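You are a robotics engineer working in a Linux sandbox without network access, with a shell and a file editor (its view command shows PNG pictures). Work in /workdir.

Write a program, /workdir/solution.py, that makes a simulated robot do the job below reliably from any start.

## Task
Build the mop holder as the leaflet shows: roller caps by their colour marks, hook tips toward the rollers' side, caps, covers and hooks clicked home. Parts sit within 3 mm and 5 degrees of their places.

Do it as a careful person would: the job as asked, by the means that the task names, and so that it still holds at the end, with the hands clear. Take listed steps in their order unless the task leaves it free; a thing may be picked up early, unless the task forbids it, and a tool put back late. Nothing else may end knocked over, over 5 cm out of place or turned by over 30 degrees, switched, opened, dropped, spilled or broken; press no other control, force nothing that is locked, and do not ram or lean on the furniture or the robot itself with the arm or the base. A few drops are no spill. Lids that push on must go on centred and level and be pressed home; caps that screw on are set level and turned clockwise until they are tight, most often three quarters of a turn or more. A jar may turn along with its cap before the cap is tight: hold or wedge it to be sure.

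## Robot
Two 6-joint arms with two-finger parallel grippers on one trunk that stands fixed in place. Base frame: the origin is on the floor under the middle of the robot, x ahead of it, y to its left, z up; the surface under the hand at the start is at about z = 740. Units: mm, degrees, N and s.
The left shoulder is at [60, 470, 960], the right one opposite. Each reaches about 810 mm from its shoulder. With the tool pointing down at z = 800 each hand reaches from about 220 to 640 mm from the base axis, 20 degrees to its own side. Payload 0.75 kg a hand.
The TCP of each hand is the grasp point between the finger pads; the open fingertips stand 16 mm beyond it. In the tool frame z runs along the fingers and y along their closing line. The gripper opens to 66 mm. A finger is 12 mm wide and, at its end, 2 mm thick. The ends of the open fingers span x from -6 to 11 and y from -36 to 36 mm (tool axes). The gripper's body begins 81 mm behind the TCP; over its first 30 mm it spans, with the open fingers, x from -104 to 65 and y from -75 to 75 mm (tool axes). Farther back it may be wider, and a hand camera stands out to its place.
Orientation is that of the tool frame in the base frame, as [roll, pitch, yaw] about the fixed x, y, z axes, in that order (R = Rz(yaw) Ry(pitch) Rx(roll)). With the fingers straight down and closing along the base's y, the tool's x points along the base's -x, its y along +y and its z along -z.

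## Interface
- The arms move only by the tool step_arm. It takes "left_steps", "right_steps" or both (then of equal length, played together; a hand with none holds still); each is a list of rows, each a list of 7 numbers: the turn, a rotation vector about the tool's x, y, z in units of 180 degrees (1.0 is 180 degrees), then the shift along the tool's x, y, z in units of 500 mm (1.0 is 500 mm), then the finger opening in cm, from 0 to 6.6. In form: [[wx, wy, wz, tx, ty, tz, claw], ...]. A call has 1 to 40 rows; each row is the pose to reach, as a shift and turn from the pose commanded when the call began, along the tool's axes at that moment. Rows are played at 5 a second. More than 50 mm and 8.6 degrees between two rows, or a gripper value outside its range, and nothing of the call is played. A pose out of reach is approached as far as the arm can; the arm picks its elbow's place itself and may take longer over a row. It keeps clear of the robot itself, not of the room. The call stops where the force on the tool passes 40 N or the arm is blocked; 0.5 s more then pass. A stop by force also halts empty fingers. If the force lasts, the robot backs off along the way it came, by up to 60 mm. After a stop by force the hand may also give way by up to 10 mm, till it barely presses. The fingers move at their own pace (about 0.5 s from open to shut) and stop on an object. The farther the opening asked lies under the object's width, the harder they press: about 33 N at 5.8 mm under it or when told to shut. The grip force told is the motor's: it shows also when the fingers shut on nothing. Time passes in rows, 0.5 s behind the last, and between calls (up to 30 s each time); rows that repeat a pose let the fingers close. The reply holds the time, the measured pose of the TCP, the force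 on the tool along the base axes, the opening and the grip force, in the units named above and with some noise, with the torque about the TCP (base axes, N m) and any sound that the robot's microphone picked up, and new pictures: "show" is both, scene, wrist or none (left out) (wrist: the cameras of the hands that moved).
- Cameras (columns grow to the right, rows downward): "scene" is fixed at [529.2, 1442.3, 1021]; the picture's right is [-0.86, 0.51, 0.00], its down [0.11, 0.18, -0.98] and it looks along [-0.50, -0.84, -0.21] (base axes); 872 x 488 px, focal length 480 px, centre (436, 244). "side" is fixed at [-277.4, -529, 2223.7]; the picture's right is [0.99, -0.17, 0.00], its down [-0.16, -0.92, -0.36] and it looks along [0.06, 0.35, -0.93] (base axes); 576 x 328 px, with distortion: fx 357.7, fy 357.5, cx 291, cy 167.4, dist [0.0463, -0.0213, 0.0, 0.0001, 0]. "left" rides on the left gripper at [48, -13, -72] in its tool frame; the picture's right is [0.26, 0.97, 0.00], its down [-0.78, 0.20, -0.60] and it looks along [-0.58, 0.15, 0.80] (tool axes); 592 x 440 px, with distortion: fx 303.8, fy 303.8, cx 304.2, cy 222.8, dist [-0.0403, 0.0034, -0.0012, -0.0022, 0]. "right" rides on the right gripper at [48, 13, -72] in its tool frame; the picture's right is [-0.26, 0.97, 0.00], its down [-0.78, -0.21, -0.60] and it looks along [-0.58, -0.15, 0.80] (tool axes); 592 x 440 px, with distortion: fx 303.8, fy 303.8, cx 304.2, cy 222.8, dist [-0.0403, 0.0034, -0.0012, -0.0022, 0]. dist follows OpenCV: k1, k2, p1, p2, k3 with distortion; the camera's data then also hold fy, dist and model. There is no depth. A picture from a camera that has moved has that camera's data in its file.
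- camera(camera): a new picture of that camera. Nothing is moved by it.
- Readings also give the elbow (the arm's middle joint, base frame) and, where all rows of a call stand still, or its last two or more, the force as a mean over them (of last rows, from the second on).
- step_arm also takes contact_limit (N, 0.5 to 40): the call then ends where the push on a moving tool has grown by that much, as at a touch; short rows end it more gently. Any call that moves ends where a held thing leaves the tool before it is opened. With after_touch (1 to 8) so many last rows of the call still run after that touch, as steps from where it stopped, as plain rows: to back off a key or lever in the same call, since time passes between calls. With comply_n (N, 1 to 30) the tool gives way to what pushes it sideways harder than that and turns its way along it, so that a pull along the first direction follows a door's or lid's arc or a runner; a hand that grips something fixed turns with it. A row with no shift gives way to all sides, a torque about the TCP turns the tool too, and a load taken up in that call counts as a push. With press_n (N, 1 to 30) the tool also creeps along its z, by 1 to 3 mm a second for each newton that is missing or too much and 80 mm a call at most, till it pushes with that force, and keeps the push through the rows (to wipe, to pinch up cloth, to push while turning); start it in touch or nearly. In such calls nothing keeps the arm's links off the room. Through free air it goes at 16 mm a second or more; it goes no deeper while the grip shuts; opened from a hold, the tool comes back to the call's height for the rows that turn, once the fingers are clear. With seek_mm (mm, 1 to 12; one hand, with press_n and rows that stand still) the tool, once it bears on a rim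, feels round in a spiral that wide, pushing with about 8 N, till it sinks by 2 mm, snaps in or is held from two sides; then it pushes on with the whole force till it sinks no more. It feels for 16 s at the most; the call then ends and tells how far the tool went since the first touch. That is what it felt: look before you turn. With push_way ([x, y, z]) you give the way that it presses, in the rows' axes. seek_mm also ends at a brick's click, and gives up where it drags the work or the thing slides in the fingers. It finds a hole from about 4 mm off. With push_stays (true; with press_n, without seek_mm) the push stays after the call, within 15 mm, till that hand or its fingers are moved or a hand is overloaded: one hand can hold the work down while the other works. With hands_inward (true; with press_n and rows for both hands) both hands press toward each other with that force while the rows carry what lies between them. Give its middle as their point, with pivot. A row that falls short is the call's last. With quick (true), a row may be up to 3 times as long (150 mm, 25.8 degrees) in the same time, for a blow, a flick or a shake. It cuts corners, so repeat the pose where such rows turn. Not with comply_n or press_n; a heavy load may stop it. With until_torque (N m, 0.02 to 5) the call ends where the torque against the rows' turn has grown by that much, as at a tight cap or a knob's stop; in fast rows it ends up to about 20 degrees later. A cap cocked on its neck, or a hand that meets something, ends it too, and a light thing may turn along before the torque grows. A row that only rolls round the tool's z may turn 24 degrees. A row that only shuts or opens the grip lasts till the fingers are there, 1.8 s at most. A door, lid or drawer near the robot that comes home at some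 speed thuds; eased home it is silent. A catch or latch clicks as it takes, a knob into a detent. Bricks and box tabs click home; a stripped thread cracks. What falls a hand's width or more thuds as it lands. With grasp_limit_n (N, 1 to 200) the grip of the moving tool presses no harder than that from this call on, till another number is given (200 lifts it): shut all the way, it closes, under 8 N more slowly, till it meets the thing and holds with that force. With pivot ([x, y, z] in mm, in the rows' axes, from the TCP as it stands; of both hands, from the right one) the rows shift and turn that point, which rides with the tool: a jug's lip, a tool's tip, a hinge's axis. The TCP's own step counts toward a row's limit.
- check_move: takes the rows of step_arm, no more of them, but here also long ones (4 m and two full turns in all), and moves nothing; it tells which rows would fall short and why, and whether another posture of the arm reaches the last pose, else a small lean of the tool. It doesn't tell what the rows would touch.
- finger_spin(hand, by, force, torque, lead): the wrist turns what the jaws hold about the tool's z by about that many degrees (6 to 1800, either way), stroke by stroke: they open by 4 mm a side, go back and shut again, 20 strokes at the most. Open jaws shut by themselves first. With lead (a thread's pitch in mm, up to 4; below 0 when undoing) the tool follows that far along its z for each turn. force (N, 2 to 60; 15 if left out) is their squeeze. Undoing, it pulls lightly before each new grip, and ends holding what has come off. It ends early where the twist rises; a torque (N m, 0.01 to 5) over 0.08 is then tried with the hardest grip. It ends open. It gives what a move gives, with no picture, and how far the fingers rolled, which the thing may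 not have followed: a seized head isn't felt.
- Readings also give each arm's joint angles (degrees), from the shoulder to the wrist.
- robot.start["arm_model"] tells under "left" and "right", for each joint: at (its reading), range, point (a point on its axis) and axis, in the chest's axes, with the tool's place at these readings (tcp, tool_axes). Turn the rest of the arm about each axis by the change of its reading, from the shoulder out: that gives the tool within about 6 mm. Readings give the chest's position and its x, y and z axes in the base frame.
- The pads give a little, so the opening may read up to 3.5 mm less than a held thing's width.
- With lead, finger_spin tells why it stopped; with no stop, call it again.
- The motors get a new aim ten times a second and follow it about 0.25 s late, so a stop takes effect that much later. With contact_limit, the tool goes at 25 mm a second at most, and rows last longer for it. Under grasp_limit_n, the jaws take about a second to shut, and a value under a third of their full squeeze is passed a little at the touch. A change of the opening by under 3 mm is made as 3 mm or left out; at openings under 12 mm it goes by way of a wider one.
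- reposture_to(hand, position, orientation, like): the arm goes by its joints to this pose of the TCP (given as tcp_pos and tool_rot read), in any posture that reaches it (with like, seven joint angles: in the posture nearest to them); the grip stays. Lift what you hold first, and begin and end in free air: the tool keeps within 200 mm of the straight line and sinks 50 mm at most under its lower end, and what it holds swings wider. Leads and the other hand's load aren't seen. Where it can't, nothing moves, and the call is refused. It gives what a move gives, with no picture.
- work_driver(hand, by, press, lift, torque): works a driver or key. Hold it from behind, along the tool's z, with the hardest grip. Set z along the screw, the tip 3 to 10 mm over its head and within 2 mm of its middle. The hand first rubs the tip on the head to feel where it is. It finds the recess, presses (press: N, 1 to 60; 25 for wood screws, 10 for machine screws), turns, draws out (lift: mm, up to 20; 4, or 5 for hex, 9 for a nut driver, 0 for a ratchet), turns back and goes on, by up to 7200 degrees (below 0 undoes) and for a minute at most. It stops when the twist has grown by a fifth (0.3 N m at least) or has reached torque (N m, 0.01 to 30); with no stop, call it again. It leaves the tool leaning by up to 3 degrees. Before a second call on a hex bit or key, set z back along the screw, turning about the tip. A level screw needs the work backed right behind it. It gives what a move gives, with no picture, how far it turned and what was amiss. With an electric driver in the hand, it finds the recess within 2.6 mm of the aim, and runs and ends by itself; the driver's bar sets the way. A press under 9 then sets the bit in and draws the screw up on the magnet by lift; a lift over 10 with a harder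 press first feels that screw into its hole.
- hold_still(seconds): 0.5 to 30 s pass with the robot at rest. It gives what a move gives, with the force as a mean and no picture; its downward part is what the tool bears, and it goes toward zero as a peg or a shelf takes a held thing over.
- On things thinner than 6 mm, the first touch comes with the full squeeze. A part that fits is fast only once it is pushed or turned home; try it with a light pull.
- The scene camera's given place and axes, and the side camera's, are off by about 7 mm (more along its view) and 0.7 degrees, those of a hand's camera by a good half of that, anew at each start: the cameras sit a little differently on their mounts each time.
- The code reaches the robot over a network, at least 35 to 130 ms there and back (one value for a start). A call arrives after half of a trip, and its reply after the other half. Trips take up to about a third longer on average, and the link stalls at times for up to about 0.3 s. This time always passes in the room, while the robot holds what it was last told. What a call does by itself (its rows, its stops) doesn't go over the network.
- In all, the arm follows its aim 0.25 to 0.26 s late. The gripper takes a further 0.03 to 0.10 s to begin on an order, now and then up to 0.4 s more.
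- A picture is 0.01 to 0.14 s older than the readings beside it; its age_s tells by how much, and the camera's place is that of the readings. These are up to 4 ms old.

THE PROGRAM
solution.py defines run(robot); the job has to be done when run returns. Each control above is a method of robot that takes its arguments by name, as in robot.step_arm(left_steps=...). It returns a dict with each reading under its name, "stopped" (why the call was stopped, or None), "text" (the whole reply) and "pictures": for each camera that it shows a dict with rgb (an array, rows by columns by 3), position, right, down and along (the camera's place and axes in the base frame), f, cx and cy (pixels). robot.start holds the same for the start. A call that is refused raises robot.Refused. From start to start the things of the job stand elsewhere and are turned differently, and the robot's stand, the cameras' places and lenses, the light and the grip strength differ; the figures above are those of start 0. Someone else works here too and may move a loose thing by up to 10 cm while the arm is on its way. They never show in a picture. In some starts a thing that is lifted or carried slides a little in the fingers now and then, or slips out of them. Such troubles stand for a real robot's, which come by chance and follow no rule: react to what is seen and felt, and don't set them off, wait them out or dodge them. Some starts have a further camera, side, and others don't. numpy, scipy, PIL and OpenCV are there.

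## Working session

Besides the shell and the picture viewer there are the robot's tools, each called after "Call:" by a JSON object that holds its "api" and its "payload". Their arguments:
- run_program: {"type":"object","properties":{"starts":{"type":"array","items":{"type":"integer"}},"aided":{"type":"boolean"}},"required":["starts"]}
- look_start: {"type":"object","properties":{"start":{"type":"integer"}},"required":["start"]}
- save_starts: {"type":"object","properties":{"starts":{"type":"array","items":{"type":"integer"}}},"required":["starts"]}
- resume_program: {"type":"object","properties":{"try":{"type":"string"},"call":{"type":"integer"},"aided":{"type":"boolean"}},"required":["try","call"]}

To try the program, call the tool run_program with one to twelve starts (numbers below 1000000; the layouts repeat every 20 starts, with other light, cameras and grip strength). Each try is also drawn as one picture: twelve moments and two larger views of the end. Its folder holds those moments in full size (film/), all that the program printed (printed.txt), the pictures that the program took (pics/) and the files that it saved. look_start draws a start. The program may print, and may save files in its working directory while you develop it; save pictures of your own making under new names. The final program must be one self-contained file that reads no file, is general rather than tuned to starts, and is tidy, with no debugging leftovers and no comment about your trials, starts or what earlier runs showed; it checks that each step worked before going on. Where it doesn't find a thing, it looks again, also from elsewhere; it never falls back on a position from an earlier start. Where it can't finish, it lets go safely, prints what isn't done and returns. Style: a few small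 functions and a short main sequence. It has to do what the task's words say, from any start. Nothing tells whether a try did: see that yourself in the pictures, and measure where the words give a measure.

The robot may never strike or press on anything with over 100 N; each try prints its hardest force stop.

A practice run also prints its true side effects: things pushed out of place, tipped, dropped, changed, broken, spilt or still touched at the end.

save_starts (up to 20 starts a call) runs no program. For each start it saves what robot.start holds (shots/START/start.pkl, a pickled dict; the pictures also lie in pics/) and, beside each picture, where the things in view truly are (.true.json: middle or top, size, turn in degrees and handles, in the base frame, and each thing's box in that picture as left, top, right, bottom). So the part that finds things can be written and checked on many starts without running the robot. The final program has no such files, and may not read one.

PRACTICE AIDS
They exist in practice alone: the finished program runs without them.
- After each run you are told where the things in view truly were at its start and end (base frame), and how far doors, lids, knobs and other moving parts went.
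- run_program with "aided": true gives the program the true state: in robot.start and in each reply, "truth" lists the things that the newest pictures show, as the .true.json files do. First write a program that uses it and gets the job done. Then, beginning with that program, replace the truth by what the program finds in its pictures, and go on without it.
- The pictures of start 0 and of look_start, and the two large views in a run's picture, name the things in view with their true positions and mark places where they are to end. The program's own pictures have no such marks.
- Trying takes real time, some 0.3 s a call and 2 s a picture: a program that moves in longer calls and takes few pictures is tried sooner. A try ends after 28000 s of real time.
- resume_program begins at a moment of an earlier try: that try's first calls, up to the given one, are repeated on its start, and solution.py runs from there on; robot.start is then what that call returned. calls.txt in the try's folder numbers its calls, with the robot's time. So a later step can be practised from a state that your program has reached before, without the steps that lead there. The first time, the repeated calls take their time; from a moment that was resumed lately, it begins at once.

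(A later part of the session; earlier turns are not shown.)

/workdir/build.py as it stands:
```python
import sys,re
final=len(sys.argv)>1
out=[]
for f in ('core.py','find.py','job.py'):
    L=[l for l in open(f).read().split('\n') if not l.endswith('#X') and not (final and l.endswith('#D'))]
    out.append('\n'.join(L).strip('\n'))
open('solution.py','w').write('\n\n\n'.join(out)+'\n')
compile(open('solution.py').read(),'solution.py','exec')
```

```bash
cd /workdir && grep -n "a part may lie over a mark" job.py && python3 build.py final && python3 /tmp/lint.py; wc -l solution.py; grep -n "#D\|#X\|say(\|note(view\|dbg" solution.py | head; python3 -c "import solution" && cp solution.py bak/solution_final_059.py && for f in core find job; do cp $f.py bak/${f}_059.py; done; diff bak/solution_final_054.py solution.py
```

```text
118:        for colour, points in PLATE[:len(MARKS)]:  # a part may lie over a mark
1561 lines
1561 solution.py
152a153,167
> class Seat:
>     """A part's place on the plate, how far it slides on, whether it clicks home, and the seat beneath it."""
> 
>     def __init__(self, kind, at, z, depth, clicks, beneath=None):
>         self.kind, self.pose, self.depth, self.clicks, self.beneath = kind, shift(*at, z), depth, clicks, beneath
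> 
> 
> LEVEL_SEAT = Seat('level', CRADLE, 0, 5, False)
> ROLLER_SEATS = [Seat('roller', at, 0, 33, False) for at in AXLES]
> CAP_SEATS = [Seat(min(MARKS, key=lambda colour: abs(MARKS[colour][0] - at[0])), at, 24.2, 9, True, roller)
>              for at, roller in zip(AXLES, ROLLER_SEATS)]
> SEATS = [LEVEL_SEAT, *ROLLER_SEATS, *CAP_SEATS, *[Seat('hook', at, 0, 10, True) for at in STUDS],
>          *[Seat('cover', at, 0, 8, True) for at in BOSSES]]
> 
> 
592c607
<     """What is known of the plate's place and, from every sight of it, of both arms' errors."""
---
>     """What is known of the plate's place and its empty seats and, from every sight of it, of both arms' errors."""
598c613
<         self.placed = []
---
>         self.empty, self.last_view = list(SEATS), None
603a619,622
>     def built(self):
>         """The plate's shape with the parts that are mounted."""
>         return sum((moved(seat.pose, SHAPES[seat.kind]) for seat in SEATS if seat not in self.empty), PLATE)
> 
616c635
<         fit = view.fit(pose, PLATE + self.placed, doubt, reaches)
---
>         fit = view.fit(pose, self.built(), doubt, reaches)
633c652
<         self.state, self.cov = fit.state, (fit.cov + fit.cov.T) / 2
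---
>         self.state, self.cov, self.last_view = fit.state, (fit.cov + fit.cov.T) / 2, view
637a657,668
>     def looks_empty(self, seat):
>         """Whether the last sight of the plate showed a seat without the level's lime or a roller's dark shade."""
>         view = self.last_view
>         pose = inv(view.camera()) @ self.plate()
>         area = view.cover(pose @ seat.pose, SHAPES[seat.kind]) & ~view.hidden
>         around = view.cover(pose, [(None, block(seat.pose[0, 3], 0, (80, 80, 0)))]) & ~view.hidden
>         if area.sum() < 100:
>             return False
>         if seat.kind == 'level':
>             return colours(view.tint - view.arm.cast)['lime'][area].mean() < .15
>         return np.median(view.smooth[area]) > .6 * np.percentile(view.smooth[around | area], 65)
> 
854c885
<     """The trays, the loose parts and the seats that are still empty."""
---
>     """The trays and the loose parts."""
858c889
<         self.trays, self.loose, self.empty = {}, [], list(SEATS)
---
>         self.trays, self.loose = {}, []
878c909
<         solids = moved(self.plate(), [(None, SLAB)] + PLATE + self.placed)
---
>         solids = moved(self.plate(), [(None, SLAB)] + self.built())
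914,915c945,948
<         lookalikes = [(look, points) for look, points in PLATE + self.placed if look != 'black']
<         view.hidden |= view.cover(inv(view.camera()) @ self.plate(), lookalikes, 4)
---
>         pose, masks = inv(view.camera()) @ self.plate(), colours(view.tint - view.arm.cast)
>         view.hidden |= view.cover(pose, [solid for solid in self.built()[len(MARKS):] if solid[0] != 'black'], 4)
>         for colour, points in PLATE[:len(MARKS)]:  # a part may lie over a mark
>             view.hidden |= view.cover(pose, [(colour, points)], 4) & (cv2.dilate(np.uint8(masks[colour]), disc(9)) > 0)
1250c1283,1284
<         if abs(yaw_of(inv(arm.pose() @ arm.load.pose) @ goal)) > 45:
---
>         twisted = abs(yaw_of(inv(arm.pose() @ arm.load.pose) @ goal)) > 45
>         if twisted or seat.beneath and bench.looks_empty(seat.beneath):
1282,1293d1315
< class Seat:
<     """A part's place on the plate, how far it slides on, and whether it clicks home."""
< 
<     def __init__(self, kind, at, z, depth, clicks):
<         self.kind, self.pose, self.depth, self.clicks = kind, shift(*at, z), depth, clicks
< 
< 
< SEATS = ([Seat('level', CRADLE, 0, 5, False)] + [Seat('roller', at, 0, 33, False) for at in AXLES]
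<          + [Seat(min(MARKS, key=lambda colour: abs(MARKS[colour][0] - at[0])), at, 24.2, 9, True) for at in AXLES]
<          + [Seat('hook', at, 0, 10, True) for at in STUDS] + [Seat('cover', at, 0, 8, True) for at in BOSSES])
< 
< 
1468a1491,1497
> def look_round(bench, arm, seat):
>     """Looks on and beside the plate for a part that is not on its seat."""
>     bench.fallen.add(seat.kind)
>     point = (bench.plate() @ seat.pose)[:3, 3]
>     bench.notice(bench.look_at(arm, point, 200, arm.heading(point), -15))
> 
> 
1473,1475c1502
<     bench.fallen.add(seat.kind)
<     point = (bench.plate() @ seat.pose)[:3, 3]
<     bench.notice(bench.look_at(arm, point, 200, arm.heading(point), -15))
---
>     look_round(bench, arm, seat)
1484d1510
<             bench.placed += moved(seat.pose, SHAPES[seat.kind])
1486a1513,1514
>         if move.final and seat.beneath:
>             restore(bench, seat.beneath)
1489a1518,1529
> def restore(bench, seat):
>     """Looks whether a part that only rests on its seat is still there, and mounts it anew if not."""
>     point = (bench.plate() @ seat.pose)[:3, 3]
>     arm = min(bench.arms, key=lambda arm: norm(point - SHOULDERS[arm.side]))
>     if bench.see_plate(bench.look_at(arm, point, 185, arm.heading(point), -10)) is None:
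>         bench.find_plate(arm)
>     if bench.looks_empty(seat):
>         bench.empty.insert(0, seat)
>         look_round(bench, arm, seat)
>         mount(bench, seat)
> 
> 
1516a1557
>         restore(bench, LEVEL_SEAT)
```

Call:
{"api": "run_program", "payload": {"starts": [2208,2400,2401,2402,2403,2405,2406,2408,2413,2414,2415,2416]}}

```text
start 2208: the program ran to its end; ended at 1249 s after 933 calls; force stops 0; side effects: none; picture: runs/059_start2208/film.png
truly, at the start (base frame, mm): mop holder plate middle [458.0, 36.0, 763.0], turned -118.0 degrees; rubber roller middle [312.0, 436.0, 756.0], turned -16.0 degrees; rubber roller middle [324.0, 384.0, 756.0], turned 89.0 degrees; rubber roller middle [350.0, 319.0, 756.0], turned -116.0 degrees; rubber roller middle [384.0, 434.0, 756.0], turned 89.0 degrees; rubber roller middle [420.0, 384.0, 756.0], turned 173.0 degrees; rubber roller middle [404.0, 330.0, 756.0], turned -40.0 degrees; spirit level middle [462.0, -433.0, 747.0], turned 148.0 degrees; red roller cap middle [565.0, 424.0, 752.0], turned 1.0 degrees; red roller cap middle [464.0, 433.0, 752.0], turned 89.0 degrees; blue roller cap middle [523.0, 332.0, 752.0], turned 89.0 degrees; blue roller cap middle [484.0, 311.0, 752.0], turned -93.0 degrees; green roller cap middle [524.0, 382.0, 752.0], turned 89.0 degrees; green roller cap middle [464.0, 383.0, 752.0], turned 89.0 degrees; cloth hook middle [348.0, -257.0, 755.0], turned 11.0 degrees; cloth hook middle [345.0, -400.0, 755.0], turned 35.0 degrees
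truly, at the end (base frame, mm): mop holder plate middle [384.0, 27.0, 763.0], turned -88.0 degrees; rubber roller middle [400.0, -112.0, 764.0], turned -89.0 degrees; rubber roller middle [398.0, -62.0, 764.0], turned -86.0 degrees; rubber roller middle [397.0, 3.0, 764.0], turned -70.0 degrees; rubber roller middle [391.0, 168.0, 764.0], turned 46.0 degrees; rubber roller middle [395.0, 53.0, 764.0], turned 148.0 degrees; rubber roller middle [393.0, 118.0, 764.0], turned -68.0 degrees; spirit level middle [410.0, -30.0, 759.0], turned 91.0 degrees; red roller cap middle [392.0, 168.0, 784.0], turned -43.0 degrees; red roller cap middle [393.0, 118.0, 784.0], turned 46.0 degrees; blue roller cap middle [395.0, 53.0, 784.0], turned 60.0 degrees; blue roller cap middle [397.0, 3.0, 784.0], turned -59.0 degrees; green roller cap middle [399.0, -62.0, 784.0], turned -14.0 degrees; green roller cap middle [400.0, -112.0, 784.0], turned 36.0 degrees; cloth hook middle [359.0, -31.0, 774.0], turned -89.0 degrees; cloth hook middle [362.0, -146.0, 774.0], turned -89.0 degrees

start 2400: the program ran to its end; ended at 1269 s after 974 calls; force stops 0; side effects: none; picture: runs/059_start2400/film.png
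truly, at the start (base frame, mm): mop holder plate middle [427.0, -80.0, 763.0], turned -94.0 degrees; rubber roller middle [290.0, 325.0, 756.0], turned 90.0 degrees; rubber roller middle [290.0, 275.0, 756.0], turned 90.0 degrees; rubber roller middle [290.0, 225.0, 756.0], turned 90.0 degrees; rubber roller middle [365.0, 343.0, 756.0], turned 143.0 degrees; rubber roller middle [335.0, 276.0, 756.0], turned 8.0 degrees; rubber roller middle [350.0, 225.0, 756.0], turned 90.0 degrees; spirit level middle [444.0, -529.0, 747.0], turned 176.0 degrees; red roller cap middle [490.0, 325.0, 752.0], turned 90.0 degrees; red roller cap middle [430.0, 325.0, 752.0], turned 90.0 degrees; blue roller cap middle [495.0, 176.0, 748.0], turned 105.0 degrees; blue roller cap middle [400.0, 213.0, 752.0], turned -95.0 degrees; green roller cap middle [524.0, 270.0, 752.0], turned -152.0 degrees; green roller cap middle [430.0, 275.0, 752.0], turned 90.0 degrees; cloth hook middle [310.0, -377.0, 755.0], turned -173.0 degrees; cloth hook middle [297.0, -437.0, 755.0], turned -122.0 degrees
truly, at the end (base frame, mm): mop holder plate middle [370.0, -64.0, 763.0], turned -88.0 degrees; rubber roller middle [384.0, -154.0, 764.0], turned 107.0 degrees; rubber roller middle [386.0, -204.0, 764.0], turned 62.0 degrees; rubber roller middle [378.0, 76.0, 764.0], turned 92.0 degrees; rubber roller middle [383.0, -90.0, 764.0], turned -20.0 degrees; rubber roller middle [381.0, -39.0, 764.0], turned 85.0 degrees; rubber roller middle [379.0, 26.0, 764.0], turned 76.0 degrees; spirit level middle [396.0, -122.0, 759.0], turned -88.0 degrees; red roller cap middle [379.0, 26.0, 784.0], turned 47.0 degrees; red roller cap middle [378.0, 76.0, 784.0], turned 62.0 degrees; blue roller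 cap middle [383.0, -89.0, 784.0], turned 136.0 degrees; blue roller cap middle [381.0, -39.0, 784.0], turned -64.0 degrees; green roller cap middle [386.0, -204.0, 784.0], turned 150.0 degrees; green roller cap middle [384.0, -154.0, 784.0], turned 47.0 degrees; cloth hook middle [348.0, -238.0, 774.0], turned -90.0 degrees; cloth hook middle [345.0, -123.0, 774.0], turned -89.0 degrees

start 2401: the program ran to its end; ended at 1251 s after 949 calls; force stops 0; side effects: none; picture: runs/059_start2401/film.png
truly, at the start (base frame, mm): mop holder plate middle [548.0, 14.0, 763.0], turned -100.0 degrees; rubber roller middle [319.0, 407.0, 756.0], turned 63.0 degrees; rubber roller middle [340.0, 350.0, 756.0], turned 97.0 degrees; rubber roller middle [346.0, 301.0, 756.0], turned 97.0 degrees; rubber roller middle [422.0, 408.0, 756.0], turned 103.0 degrees; rubber roller middle [400.0, 358.0, 756.0], turned 97.0 degrees; rubber roller middle [406.0, 308.0, 756.0], turned 97.0 degrees; spirit level middle [535.0, -268.0, 751.0], turned -19.0 degrees; red roller cap middle [533.0, 424.0, 752.0], turned 97.0 degrees; red roller cap middle [473.0, 417.0, 752.0], turned 97.0 degrees; blue roller cap middle [511.0, 330.0, 752.0], turned -149.0 degrees; blue roller cap middle [466.0, 306.0, 752.0], turned 162.0 degrees; green roller cap middle [566.0, 383.0, 752.0], turned -136.0 degrees; green roller cap middle [482.0, 381.0, 752.0], turned -160.0 degrees; cloth hook middle [330.0, -292.0, 766.0], turned -82.0 degrees; cloth hook middle [333.0, -372.0, 766.0], turned -98.0 degrees
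truly, at the end (base frame, mm): mop holder plate middle [378.0, 17.0, 763.0], turned -89.0 degrees; rubber roller middle [392.0, -123.0, 764.0], turned 110.0 degrees; rubber roller middle [388.0, 107.0, 764.0], turned 68.0 degrees; rubber roller middle [391.0, -72.0, 764.0], turned -64.0 degrees; rubber roller middle [391.0, -8.0, 764.0], turned -15.0 degrees; rubber roller middle [387.0, 157.0, 764.0], turned 69.0 degrees; rubber roller middle [389.0, 42.0, 764.0], turned 68.0 degrees; spirit level middle [404.0, -40.0, 759.0], turned 91.0 degrees; red roller cap middle [387.0, 157.0, 784.0], turned 55.0 degrees; red roller cap middle [388.0, 107.0, 784.0], turned 54.0 degrees; blue roller cap middle [389.0, 42.0, 784.0], turned -178.0 degrees; blue roller cap middle [390.0, -8.0, 784.0], turned 133.0 degrees; green roller cap middle [393.0, -123.0, 784.0], turned -164.0 degrees; green roller cap middle [392.0, -73.0, 784.0], turned 66.0 degrees; cloth hook middle [348.0, 189.0, 774.0], turned -89.0 degrees; cloth hook middle [350.0, 74.0, 774.0], turned -91.0 degrees

start 2402: the program ran to its end; ended at 1241 s after 965 calls; force stops 0; side effects: none; picture: runs/059_start2402/film.png
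truly, at the start (base frame, mm): mop holder plate middle [475.0, -92.0, 763.0], turned -78.0 degrees; rubber roller middle [316.0, 311.0, 756.0], turned -2.0 degrees; rubber roller middle [339.0, 267.0, 756.0], turned 96.0 degrees; rubber roller middle [323.0, 198.0, 756.0], turned 37.0 degrees; rubber roller middle [393.0, 323.0, 756.0], turned 96.0 degrees; rubber roller middle [399.0, 273.0, 756.0], turned 96.0 degrees; rubber roller middle [404.0, 224.0, 756.0], turned 96.0 degrees; spirit level middle [535.0, -503.0, 751.0], turned -94.0 degrees; red roller cap middle [550.0, 323.0, 752.0], turned -148.0 degrees; red roller cap middle [473.0, 332.0, 752.0], turned 96.0 degrees; blue roller cap middle [543.0, 239.0, 752.0], turned 96.0 degrees; blue roller cap middle [441.0, 243.0, 752.0], turned -2.0 degrees; green roller cap middle [580.0, 276.0, 752.0], turned 97.0 degrees; green roller cap middle [478.0, 282.0, 752.0], turned 96.0 degrees; cloth hook middle [340.0, -397.0, 755.0], turned 21.0 degrees; cloth hook middle [350.0, -453.0, 755.0], turned -149.0 degrees
truly, at the end (base frame, mm): mop holder plate middle [389.0, -73.0, 763.0], turned -91.0 degrees; rubber roller middle [400.0, -164.0, 764.0], turned -62.0 degrees; rubber roller middle [401.0, -99.0, 764.0], turned -40.0 degrees; rubber roller middle [399.0, -214.0, 764.0], turned -99.0 degrees; rubber roller middle [401.0, -49.0, 764.0], turned -24.0 degrees; rubber roller middle [403.0, 67.0, 764.0], turned 81.0 degrees; rubber roller middle [402.0, 16.0, 764.0], turned 55.0 degrees; spirit level middle [413.0, -131.0, 759.0], turned -91.0 degrees; red roller cap middle [403.0, 66.0, 784.0], turned -180.0 degrees; red roller cap middle [402.0, 16.0, 784.0], turned 50.0 degrees; blue roller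 cap middle [401.0, -49.0, 784.0], turned 95.0 degrees; blue roller cap middle [401.0, -99.0, 784.0], turned -108.0 degrees; green roller cap middle [399.0, -214.0, 784.0], turned 36.0 degrees; green roller cap middle [400.0, -164.0, 784.0], turned 35.0 degrees; cloth hook middle [363.0, -16.0, 774.0], turned -91.0 degrees; cloth hook middle [360.0, -246.0, 774.0], turned -92.0 degrees

start 2403: the program ran to its end; ended at 1307 s after 967 calls; force stops 0; side effects: none; picture: runs/059_start2403/film.png
truly, at the start (base frame, mm): mop holder plate middle [491.0, -85.0, 763.0], turned 65.0 degrees; rubber roller middle [333.0, 314.0, 756.0], turned 91.0 degrees; rubber roller middle [334.0, 264.0, 756.0], turned 91.0 degrees; rubber roller middle [312.0, 208.0, 756.0], turned 156.0 degrees; rubber roller middle [421.0, 321.0, 756.0], turned 64.0 degrees; rubber roller middle [394.0, 264.0, 756.0], turned 91.0 degrees; rubber roller middle [429.0, 213.0, 756.0], turned -13.0 degrees; spirit level middle [539.0, -507.0, 751.0], turned 179.0 degrees; red roller cap middle [575.0, 329.0, 752.0], turned 44.0 degrees; red roller cap middle [501.0, 327.0, 752.0], turned -108.0 degrees; blue roller cap middle [573.0, 217.0, 752.0], turned 85.0 degrees; blue roller cap middle [474.0, 215.0, 752.0], turned 91.0 degrees; green roller cap middle [562.0, 264.0, 752.0], turned -114.0 degrees; green roller cap middle [474.0, 265.0, 752.0], turned 91.0 degrees; cloth hook middle [372.0, -371.0, 755.0], turned 81.0 degrees; cloth hook middle [380.0, -472.0, 755.0], turned -18.0 degrees
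truly, at the end (base frame, mm): mop holder plate middle [384.0, -77.0, 763.0], turned 91.0 degrees; rubber roller middle [368.0, 62.0, 764.0], turned 77.0 degrees; rubber roller middle [370.0, 13.0, 764.0], turned 48.0 degrees; rubber roller middle [371.0, -52.0, 764.0], turned 83.0 degrees; rubber roller middle [373.0, -103.0, 764.0], turned -69.0 degrees; rubber roller middle [376.0, -218.0, 764.0], turned 31.0 degrees; rubber roller middle [374.0, -168.0, 764.0], turned -57.0 degrees; spirit level middle [358.0, -21.0, 759.0], turned -89.0 degrees; red roller cap middle [374.0, -168.0, 784.0], turned -74.0 degrees; red roller cap middle [375.0, -218.0, 784.0], turned -119.0 degrees; blue roller cap middle [372.0, -103.0, 784.0], turned 12.0 degrees; blue roller cap middle [371.0, -53.0, 784.0], turned 18.0 degrees; green roller cap middle [370.0, 12.0, 784.0], turned -157.0 degrees; green roller cap middle [368.0, 62.0, 784.0], turned 32.0 degrees; cloth hook middle [409.0, -19.0, 774.0], turned 91.0 degrees; cloth hook middle [415.0, -249.0, 774.0], turned 90.0 degrees

start 2405: the program ran to its end; ended at 1304 s after 1036 calls; force stops 0; side effects: none; picture: runs/059_start2405/film.png
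truly, at the start (base frame, mm): mop holder plate middle [500.0, -80.0, 763.0], turned -89.0 degrees; rubber roller middle [340.0, 325.0, 756.0], turned 90.0 degrees; rubber roller middle [340.0, 275.0, 756.0], turned 90.0 degrees; rubber roller middle [296.0, 103.0, 752.0], turned 53.0 degrees; rubber roller middle [400.0, 325.0, 756.0], turned 90.0 degrees; rubber roller middle [400.0, 275.0, 756.0], turned 90.0 degrees; rubber roller middle [400.0, 225.0, 756.0], turned 90.0 degrees; spirit level middle [541.0, -456.0, 751.0], turned -28.0 degrees; red roller cap middle [530.0, 336.0, 752.0], turned 68.0 degrees; red roller cap middle [480.0, 325.0, 752.0], turned 90.0 degrees; blue roller cap middle [540.0, 225.0, 752.0], turned 90.0 degrees; blue roller cap middle [492.0, 173.0, 748.0], turned -108.0 degrees; green roller cap middle [586.0, 246.0, 752.0], turned -21.0 degrees; green roller cap middle [448.0, 288.0, 752.0], turned 11.0 degrees; cloth hook middle [341.0, -379.0, 755.0], turned 1.0 degrees; cloth hook middle [371.0, -491.0, 755.0], turned -28.0 degrees
truly, at the end (base frame, mm): mop holder plate middle [376.0, -81.0, 763.0], turned -90.0 degrees; rubber roller middle [388.0, -172.0, 764.0], turned 46.0 degrees; rubber roller middle [388.0, -107.0, 764.0], turned 76.0 degrees; rubber roller middle [388.0, 59.0, 764.0], turned 67.0 degrees; rubber roller middle [388.0, -222.0, 764.0], turned 15.0 degrees; rubber roller middle [388.0, -56.0, 764.0], turned 1.0 degrees; rubber roller middle [388.0, 9.0, 764.0], turned 61.0 degrees; spirit level middle [400.0, -139.0, 759.0], turned 90.0 degrees; red roller cap middle [388.0, 9.0, 784.0], turned 69.0 degrees; red roller cap middle [388.0, 59.0, 784.0], turned 61.0 degrees; blue roller cap middle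 [388.0, -56.0, 784.0], turned 91.0 degrees; blue roller cap middle [388.0, -106.0, 784.0], turned -76.0 degrees; green roller cap middle [388.0, -221.0, 784.0], turned -111.0 degrees; green roller cap middle [388.0, -171.0, 784.0], turned -34.0 degrees; cloth hook middle [349.0, -139.0, 774.0], turned -91.0 degrees; cloth hook middle [349.0, -24.0, 774.0], turned -91.0 degrees

start 2406: the program ran to its end; ended at 1134 s after 865 calls; force stops 0; side effects: none; picture: runs/059_start2406/film.png
truly, at the start (base frame, mm): mop holder plate middle [441.0, 31.0, 763.0], turned 91.0 degrees; rubber roller middle [307.0, 440.0, 756.0], turned 84.0 degrees; rubber roller middle [302.0, 390.0, 756.0], turned 84.0 degrees; rubber roller middle [297.0, 340.0, 756.0], turned 84.0 degrees; rubber roller middle [366.0, 434.0, 756.0], turned 84.0 degrees; rubber roller middle [362.0, 384.0, 756.0], turned 84.0 degrees; rubber roller middle [357.0, 335.0, 756.0], turned 84.0 degrees; spirit level middle [482.0, -291.0, 751.0], turned 18.0 degrees; red roller cap middle [463.0, 428.0, 752.0], turned -18.0 degrees; red roller cap middle [410.0, 422.0, 752.0], turned -91.0 degrees; blue roller cap middle [496.0, 321.0, 752.0], turned 84.0 degrees; blue roller cap middle [436.0, 327.0, 752.0], turned 84.0 degrees; green roller cap middle [543.0, 372.0, 752.0], turned -76.0 degrees; green roller cap middle [441.0, 377.0, 752.0], turned 84.0 degrees; cloth hook middle [311.0, -261.0, 755.0], turned 178.0 degrees; cloth hook middle [304.0, -342.0, 755.0], turned 167.0 degrees
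truly, at the end (base frame, mm): mop holder plate middle [377.0, 28.0, 763.0], turned 88.0 degrees; rubber roller middle [368.0, 118.0, 764.0], turned 21.0 degrees; rubber roller middle [366.0, 53.0, 764.0], turned 51.0 degrees; rubber roller middle [371.0, 168.0, 764.0], turned 21.0 degrees; rubber roller middle [364.0, 4.0, 764.0], turned 96.0 degrees; rubber roller middle [361.0, -61.0, 764.0], turned 141.0 degrees; rubber roller middle [358.0, -111.0, 764.0], turned 156.0 degrees; spirit level middle [355.0, 87.0, 759.0], turned 88.0 degrees; red roller cap middle [359.0, -111.0, 784.0], turned 22.0 degrees; red roller cap middle [361.0, -61.0, 784.0], turned -34.0 degrees; blue roller cap middle [364.0, 4.0, 784.0], turned 51.0 degrees; blue roller cap middle [366.0, 54.0, 784.0], turned 51.0 degrees; green roller cap middle [371.0, 169.0, 784.0], turned -110.0 degrees; green roller cap middle [369.0, 119.0, 784.0], turned 51.0 degrees; cloth hook middle [411.0, 199.0, 774.0], turned 87.0 degrees; cloth hook middle [406.0, 85.0, 774.0], turned 87.0 degrees

start 2408: the program ran to its end; ended at 1184 s after 934 calls; force stops 0; side effects: none; picture: runs/059_start2408/film.png
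truly, at the start (base frame, mm): mop holder plate middle [458.0, 36.0, 763.0], turned -118.0 degrees; rubber roller middle [312.0, 436.0, 756.0], turned -16.0 degrees; rubber roller middle [324.0, 384.0, 756.0], turned 89.0 degrees; rubber roller middle [350.0, 319.0, 756.0], turned -116.0 degrees; rubber roller middle [384.0, 434.0, 756.0], turned 89.0 degrees; rubber roller middle [420.0, 384.0, 756.0], turned 173.0 degrees; rubber roller middle [404.0, 330.0, 756.0], turned -40.0 degrees; spirit level middle [462.0, -433.0, 747.0], turned 148.0 degrees; red roller cap middle [565.0, 424.0, 752.0], turned 1.0 degrees; red roller cap middle [464.0, 433.0, 752.0], turned 89.0 degrees; blue roller cap middle [523.0, 332.0, 752.0], turned 89.0 degrees; blue roller cap middle [484.0, 311.0, 752.0], turned -93.0 degrees; green roller cap middle [524.0, 382.0, 752.0], turned 89.0 degrees; green roller cap middle [464.0, 383.0, 752.0], turned 89.0 degrees; cloth hook middle [348.0, -257.0, 755.0], turned 11.0 degrees; cloth hook middle [345.0, -400.0, 755.0], turned 35.0 degrees
truly, at the end (base frame, mm): mop holder plate middle [371.0, 31.0, 763.0], turned -87.0 degrees; rubber roller middle [392.0, -108.0, 764.0], turned -28.0 degrees; rubber roller middle [389.0, -58.0, 764.0], turned -57.0 degrees; rubber roller middle [385.0, 7.0, 764.0], turned -68.0 degrees; rubber roller middle [375.0, 172.0, 764.0], turned 47.0 degrees; rubber roller middle [382.0, 57.0, 764.0], turned 147.0 degrees; rubber roller middle [378.0, 122.0, 764.0], turned -66.0 degrees; spirit level middle [399.0, -25.0, 759.0], turned -87.0 degrees; red roller cap middle [375.0, 171.0, 784.0], turned -41.0 degrees; red roller cap middle [378.0, 122.0, 784.0], turned 38.0 degrees; blue roller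 cap middle [382.0, 57.0, 784.0], turned 63.0 degrees; blue roller cap middle [385.0, 7.0, 784.0], turned -60.0 degrees; green roller cap middle [389.0, -58.0, 784.0], turned -13.0 degrees; green roller cap middle [392.0, -108.0, 784.0], turned 33.0 degrees; cloth hook middle [348.0, -28.0, 774.0], turned -87.0 degrees; cloth hook middle [341.0, 87.0, 774.0], turned -87.0 degrees

start 2413: the program ran to its end; ended at 1287 s after 994 calls; force stops 0; side effects: none; picture: runs/059_start2413/film.png
truly, at the start (base frame, mm): mop holder plate middle [516.0, -27.0, 763.0], turned -88.0 degrees; rubber roller middle [340.0, 375.0, 756.0], turned 90.0 degrees; rubber roller middle [340.0, 325.0, 756.0], turned 90.0 degrees; rubber roller middle [344.0, 258.0, 756.0], turned -96.0 degrees; rubber roller middle [400.0, 375.0, 756.0], turned 90.0 degrees; rubber roller middle [434.0, 321.0, 756.0], turned -55.0 degrees; rubber roller middle [400.0, 275.0, 756.0], turned 90.0 degrees; spirit level middle [518.0, -348.0, 751.0], turned -153.0 degrees; red roller cap middle [584.0, 380.0, 752.0], turned -5.0 degrees; red roller cap middle [456.0, 388.0, 752.0], turned -90.0 degrees; blue roller cap middle [509.0, 228.0, 748.0], turned 151.0 degrees; blue roller cap middle [480.0, 275.0, 752.0], turned 90.0 degrees; green roller cap middle [540.0, 340.0, 752.0], turned -21.0 degrees; green roller cap middle [480.0, 325.0, 752.0], turned 90.0 degrees; cloth hook middle [345.0, -340.0, 755.0], turned 169.0 degrees; cloth hook middle [389.0, -389.0, 755.0], turned -77.0 degrees
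truly, at the end (base frame, mm): mop holder plate middle [386.0, -9.0, 763.0], turned -89.0 degrees; rubber roller middle [400.0, -99.0, 764.0], turned 32.0 degrees; rubber roller middle [395.0, 131.0, 764.0], turned 76.0 degrees; rubber roller middle [399.0, -34.0, 764.0], turned -36.0 degrees; rubber roller middle [401.0, -149.0, 764.0], turned 32.0 degrees; rubber roller middle [397.0, 15.0, 764.0], turned -83.0 degrees; rubber roller middle [396.0, 81.0, 764.0], turned 61.0 degrees; spirit level middle [412.0, -67.0, 759.0], turned -89.0 degrees; red roller cap middle [395.0, 131.0, 784.0], turned -49.0 degrees; red roller cap middle [396.0, 81.0, 784.0], turned -73.0 degrees; blue roller cap middle [398.0, -34.0, 784.0], turned -177.0 degrees; blue roller cap middle [397.0, 16.0, 784.0], turned 61.0 degrees; green roller cap middle [400.0, -99.0, 784.0], turned -21.0 degrees; green roller cap middle [401.0, -149.0, 784.0], turned 18.0 degrees; cloth hook middle [360.0, -68.0, 774.0], turned -90.0 degrees; cloth hook middle [358.0, 47.0, 774.0], turned -88.0 degrees

start 2414: the program ran to its end; ended at 1331 s after 1012 calls; force stops 0; side effects: none; picture: runs/059_start2414/film.png
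truly, at the start (base frame, mm): mop holder plate middle [505.0, -24.0, 763.0], turned 51.0 degrees; rubber roller middle [388.0, 390.0, 756.0], turned 90.0 degrees; rubber roller middle [387.0, 340.0, 756.0], turned 90.0 degrees; rubber roller middle [387.0, 290.0, 756.0], turned 90.0 degrees; rubber roller middle [448.0, 390.0, 756.0], turned 90.0 degrees; rubber roller middle [447.0, 340.0, 756.0], turned 90.0 degrees; rubber roller middle [427.0, 225.0, 752.0], turned -39.0 degrees; spirit level middle [595.0, -348.0, 751.0], turned 22.0 degrees; red roller cap middle [600.0, 404.0, 752.0], turned -60.0 degrees; red roller cap middle [530.0, 409.0, 752.0], turned 57.0 degrees; blue roller cap middle [605.0, 269.0, 752.0], turned 68.0 degrees; blue roller cap middle [513.0, 293.0, 752.0], turned -143.0 degrees; green roller cap middle [587.0, 338.0, 752.0], turned 90.0 degrees; green roller cap middle [527.0, 339.0, 752.0], turned 90.0 degrees; cloth hook middle [416.0, -357.0, 755.0], turned -55.0 degrees; cloth hook middle [398.0, -413.0, 755.0], turned 144.0 degrees
truly, at the end (base frame, mm): mop holder plate middle [426.0, -9.0, 763.0], turned 91.0 degrees; rubber roller middle [413.0, 81.0, 764.0], turned 61.0 degrees; rubber roller middle [412.0, 131.0, 764.0], turned 61.0 degrees; rubber roller middle [414.0, -34.0, 764.0], turned -14.0 degrees; rubber roller middle [417.0, -149.0, 764.0], turned 31.0 degrees; rubber roller middle [416.0, -99.0, 764.0], turned 31.0 degrees; rubber roller middle [414.0, 16.0, 764.0], turned -22.0 degrees; spirit level middle [402.0, 48.0, 759.0], turned 91.0 degrees; red roller cap middle [417.0, -149.0, 784.0], turned -164.0 degrees; red roller cap middle [416.0, -99.0, 784.0], turned -152.0 degrees; blue roller cap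 middle [414.0, 16.0, 784.0], turned 85.0 degrees; blue roller cap middle [415.0, -34.0, 784.0], turned 129.0 degrees; green roller cap middle [412.0, 131.0, 784.0], turned 61.0 degrees; green roller cap middle [413.0, 81.0, 784.0], turned 62.0 degrees; cloth hook middle [450.0, 164.0, 774.0], turned 90.0 degrees; cloth hook middle [452.0, 49.0, 774.0], turned 91.0 degrees

start 2415: the program ran to its end; ended at 1313 s after 1058 calls; force stops 0; side effects: none; picture: runs/059_start2415/film.png
truly, at the start (base frame, mm): mop holder plate middle [484.0, -84.0, 763.0], turned -76.0 degrees; rubber roller middle [340.0, 325.0, 756.0], turned 90.0 degrees; rubber roller middle [318.0, 284.0, 756.0], turned 93.0 degrees; rubber roller middle [328.0, 229.0, 756.0], turned 147.0 degrees; rubber roller middle [400.0, 325.0, 756.0], turned 90.0 degrees; rubber roller middle [400.0, 275.0, 756.0], turned 90.0 degrees; rubber roller middle [400.0, 225.0, 756.0], turned 90.0 degrees; spirit level middle [544.0, -439.0, 751.0], turned -139.0 degrees; red roller cap middle [573.0, 340.0, 752.0], turned -41.0 degrees; red roller cap middle [446.0, 334.0, 752.0], turned 67.0 degrees; blue roller cap middle [511.0, 174.0, 748.0], turned 179.0 degrees; blue roller cap middle [450.0, 204.0, 752.0], turned -6.0 degrees; green roller cap middle [566.0, 248.0, 752.0], turned -77.0 degrees; green roller cap middle [480.0, 275.0, 752.0], turned 90.0 degrees; cloth hook middle [356.0, -403.0, 755.0], turned -110.0 degrees; cloth hook middle [347.0, -482.0, 755.0], turned -173.0 degrees
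truly, at the end (base frame, mm): mop holder plate middle [388.0, -76.0, 763.0], turned -90.0 degrees; rubber roller middle [400.0, -166.0, 764.0], turned 42.0 degrees; rubber roller middle [400.0, -216.0, 764.0], turned 2.0 degrees; rubber roller middle [399.0, 63.0, 764.0], turned 133.0 degrees; rubber roller middle [400.0, -101.0, 764.0], turned 74.0 degrees; rubber roller middle [400.0, -52.0, 764.0], turned 149.0 degrees; rubber roller middle [400.0, 14.0, 764.0], turned 75.0 degrees; spirit level middle [413.0, -133.0, 759.0], turned -90.0 degrees; red roller cap middle [399.0, 14.0, 784.0], turned -12.0 degrees; red roller cap middle [399.0, 64.0, 784.0], turned 82.0 degrees; blue roller cap middle [400.0, -101.0, 784.0], turned -166.0 degrees; blue roller cap middle [400.0, -51.0, 784.0], turned 23.0 degrees; green roller cap middle [400.0, -216.0, 784.0], turned -123.0 degrees; green roller cap middle [400.0, -166.0, 784.0], turned 45.0 degrees; cloth hook middle [361.0, -19.0, 774.0], turned -91.0 degrees; cloth hook middle [362.0, -249.0, 774.0], turned -90.0 degrees

start 2416: the program ran to its end; ended at 1217 s after 969 calls; force stops 0; side effects: none; picture: runs/059_start2416/film.png
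truly, at the start (base frame, mm): mop holder plate middle [541.0, -78.0, 763.0], turned -105.0 degrees; rubber roller middle [347.0, 306.0, 756.0], turned 92.0 degrees; rubber roller middle [349.0, 256.0, 756.0], turned 92.0 degrees; rubber roller middle [350.0, 206.0, 756.0], turned 92.0 degrees; rubber roller middle [407.0, 308.0, 756.0], turned 92.0 degrees; rubber roller middle [408.0, 258.0, 756.0], turned 92.0 degrees; rubber roller middle [436.0, 217.0, 756.0], turned 96.0 degrees; spirit level middle [451.0, -475.0, 751.0], turned 7.0 degrees; red roller cap middle [546.0, 314.0, 752.0], turned 92.0 degrees; red roller cap middle [477.0, 304.0, 752.0], turned -11.0 degrees; blue roller cap middle [591.0, 234.0, 752.0], turned 163.0 degrees; blue roller cap middle [490.0, 212.0, 752.0], turned 92.0 degrees; green roller cap middle [535.0, 277.0, 752.0], turned 97.0 degrees; green roller cap middle [488.0, 262.0, 752.0], turned 92.0 degrees; cloth hook middle [361.0, -362.0, 755.0], turned -12.0 degrees; cloth hook middle [387.0, -471.0, 755.0], turned 64.0 degrees
truly, at the end (base frame, mm): mop holder plate middle [372.0, -73.0, 763.0], turned -90.0 degrees; rubber roller middle [384.0, -163.0, 764.0], turned 137.0 degrees; rubber roller middle [384.0, -213.0, 764.0], turned 32.0 degrees; rubber roller middle [384.0, -48.0, 764.0], turned 17.0 degrees; rubber roller middle [384.0, -98.0, 764.0], turned 167.0 degrees; rubber roller middle [384.0, 67.0, 764.0], turned 78.0 degrees; rubber roller middle [384.0, 17.0, 764.0], turned 67.0 degrees; spirit level middle [396.0, -131.0, 759.0], turned 90.0 degrees; red roller cap middle [384.0, 67.0, 784.0], turned 62.0 degrees; red roller cap middle [384.0, 17.0, 784.0], turned -56.0 degrees; blue roller cap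 middle [384.0, -48.0, 784.0], turned 104.0 degrees; blue roller cap middle [384.0, -98.0, 784.0], turned 108.0 degrees; green roller cap middle [384.0, -163.0, 784.0], turned 38.0 degrees; green roller cap middle [384.0, -213.0, 784.0], turned 18.0 degrees; cloth hook middle [345.0, -245.0, 774.0], turned -92.0 degrees; cloth hook middle [346.0, 100.0, 774.0], turned -91.0 degrees
```

```bash
cd /workdir && wc -c runs/059_*/printed.txt; cat /tmp/last.py; python3 /tmp/last.py v/a.png runs/059_start2208 runs/059_start2400 runs/059_start2401 runs/059_start2402 runs/059_start2403 runs/059_start2405; python3 /tmp/last.py v/b.png runs/059_start2406 runs/059_start2408 runs/059_start2413 runs/059_start2414 runs/059_start2415 runs/059_start2416; ls runs/059_start2400 runs/059_start2400/film; tail -5 runs/059_start2400/calls.txt
```

```text
0 runs/059_start2208/printed.txt
0 runs/059_start2400/printed.txt
0 runs/059_start2401/printed.txt
0 runs/059_start2402/printed.txt
0 runs/059_start2403/printed.txt
0 runs/059_start2405/printed.txt
0 runs/059_start2406/printed.txt
0 runs/059_start2408/printed.txt
0 runs/059_start2413/printed.txt
0 runs/059_start2414/printed.txt
0 runs/059_start2415/printed.txt
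0 runs/059_start2416/printed.txt
0 total
import sys, glob, os, cv2, numpy as np
rows=[]
for d in sys.argv[2:]:
    fs=sorted(glob.glob(d+'/pics/*.png'), key=lambda f:int(os.path.basename(f).split('_')[0]))
    fs=[f for f in fs if 'left' in f or 'right' in f]
    n=[int(os.path.basename(f).split('_')[0]) for f in fs]
    fs=[f for f,a,b in zip(fs[1:],n,n[1:]) if b-a>=17][-6:]
    row=[]
    for f in fs:
        im=cv2.imread(f)[:300,90:494]
        im=cv2.resize((255*(im/255.)**.75).astype(np.uint8),(296,220),interpolation=cv2.INTER_AREA)
        cv2.putText(im,d[-4:]+' '+os.path.basename(f)[:-4],(3,14),0,.45,(0,255,255),1); row.append(im)
    rows.append(np.hstack(row))
cv2.imwrite(sys.argv[1],np.vstack(rows))
runs/059_start2400:
calls.txt
film
film.png
pics
printed.txt
solution.py

runs/059_start2400/film:
00_0s.png
01_50s.png
02_85s.png
03_138s.png
04_218s.png
05_300s.png
06_456s.png
07_594s.png
08_735s.png
09_906s.png
10_1060s.png
11_1269s.png
970 1262.3 s camera
971 1264.8 s step_arm
972 1264.9 s camera
973 1266.1 s step_arm
974 1268.8 s step_arm
```

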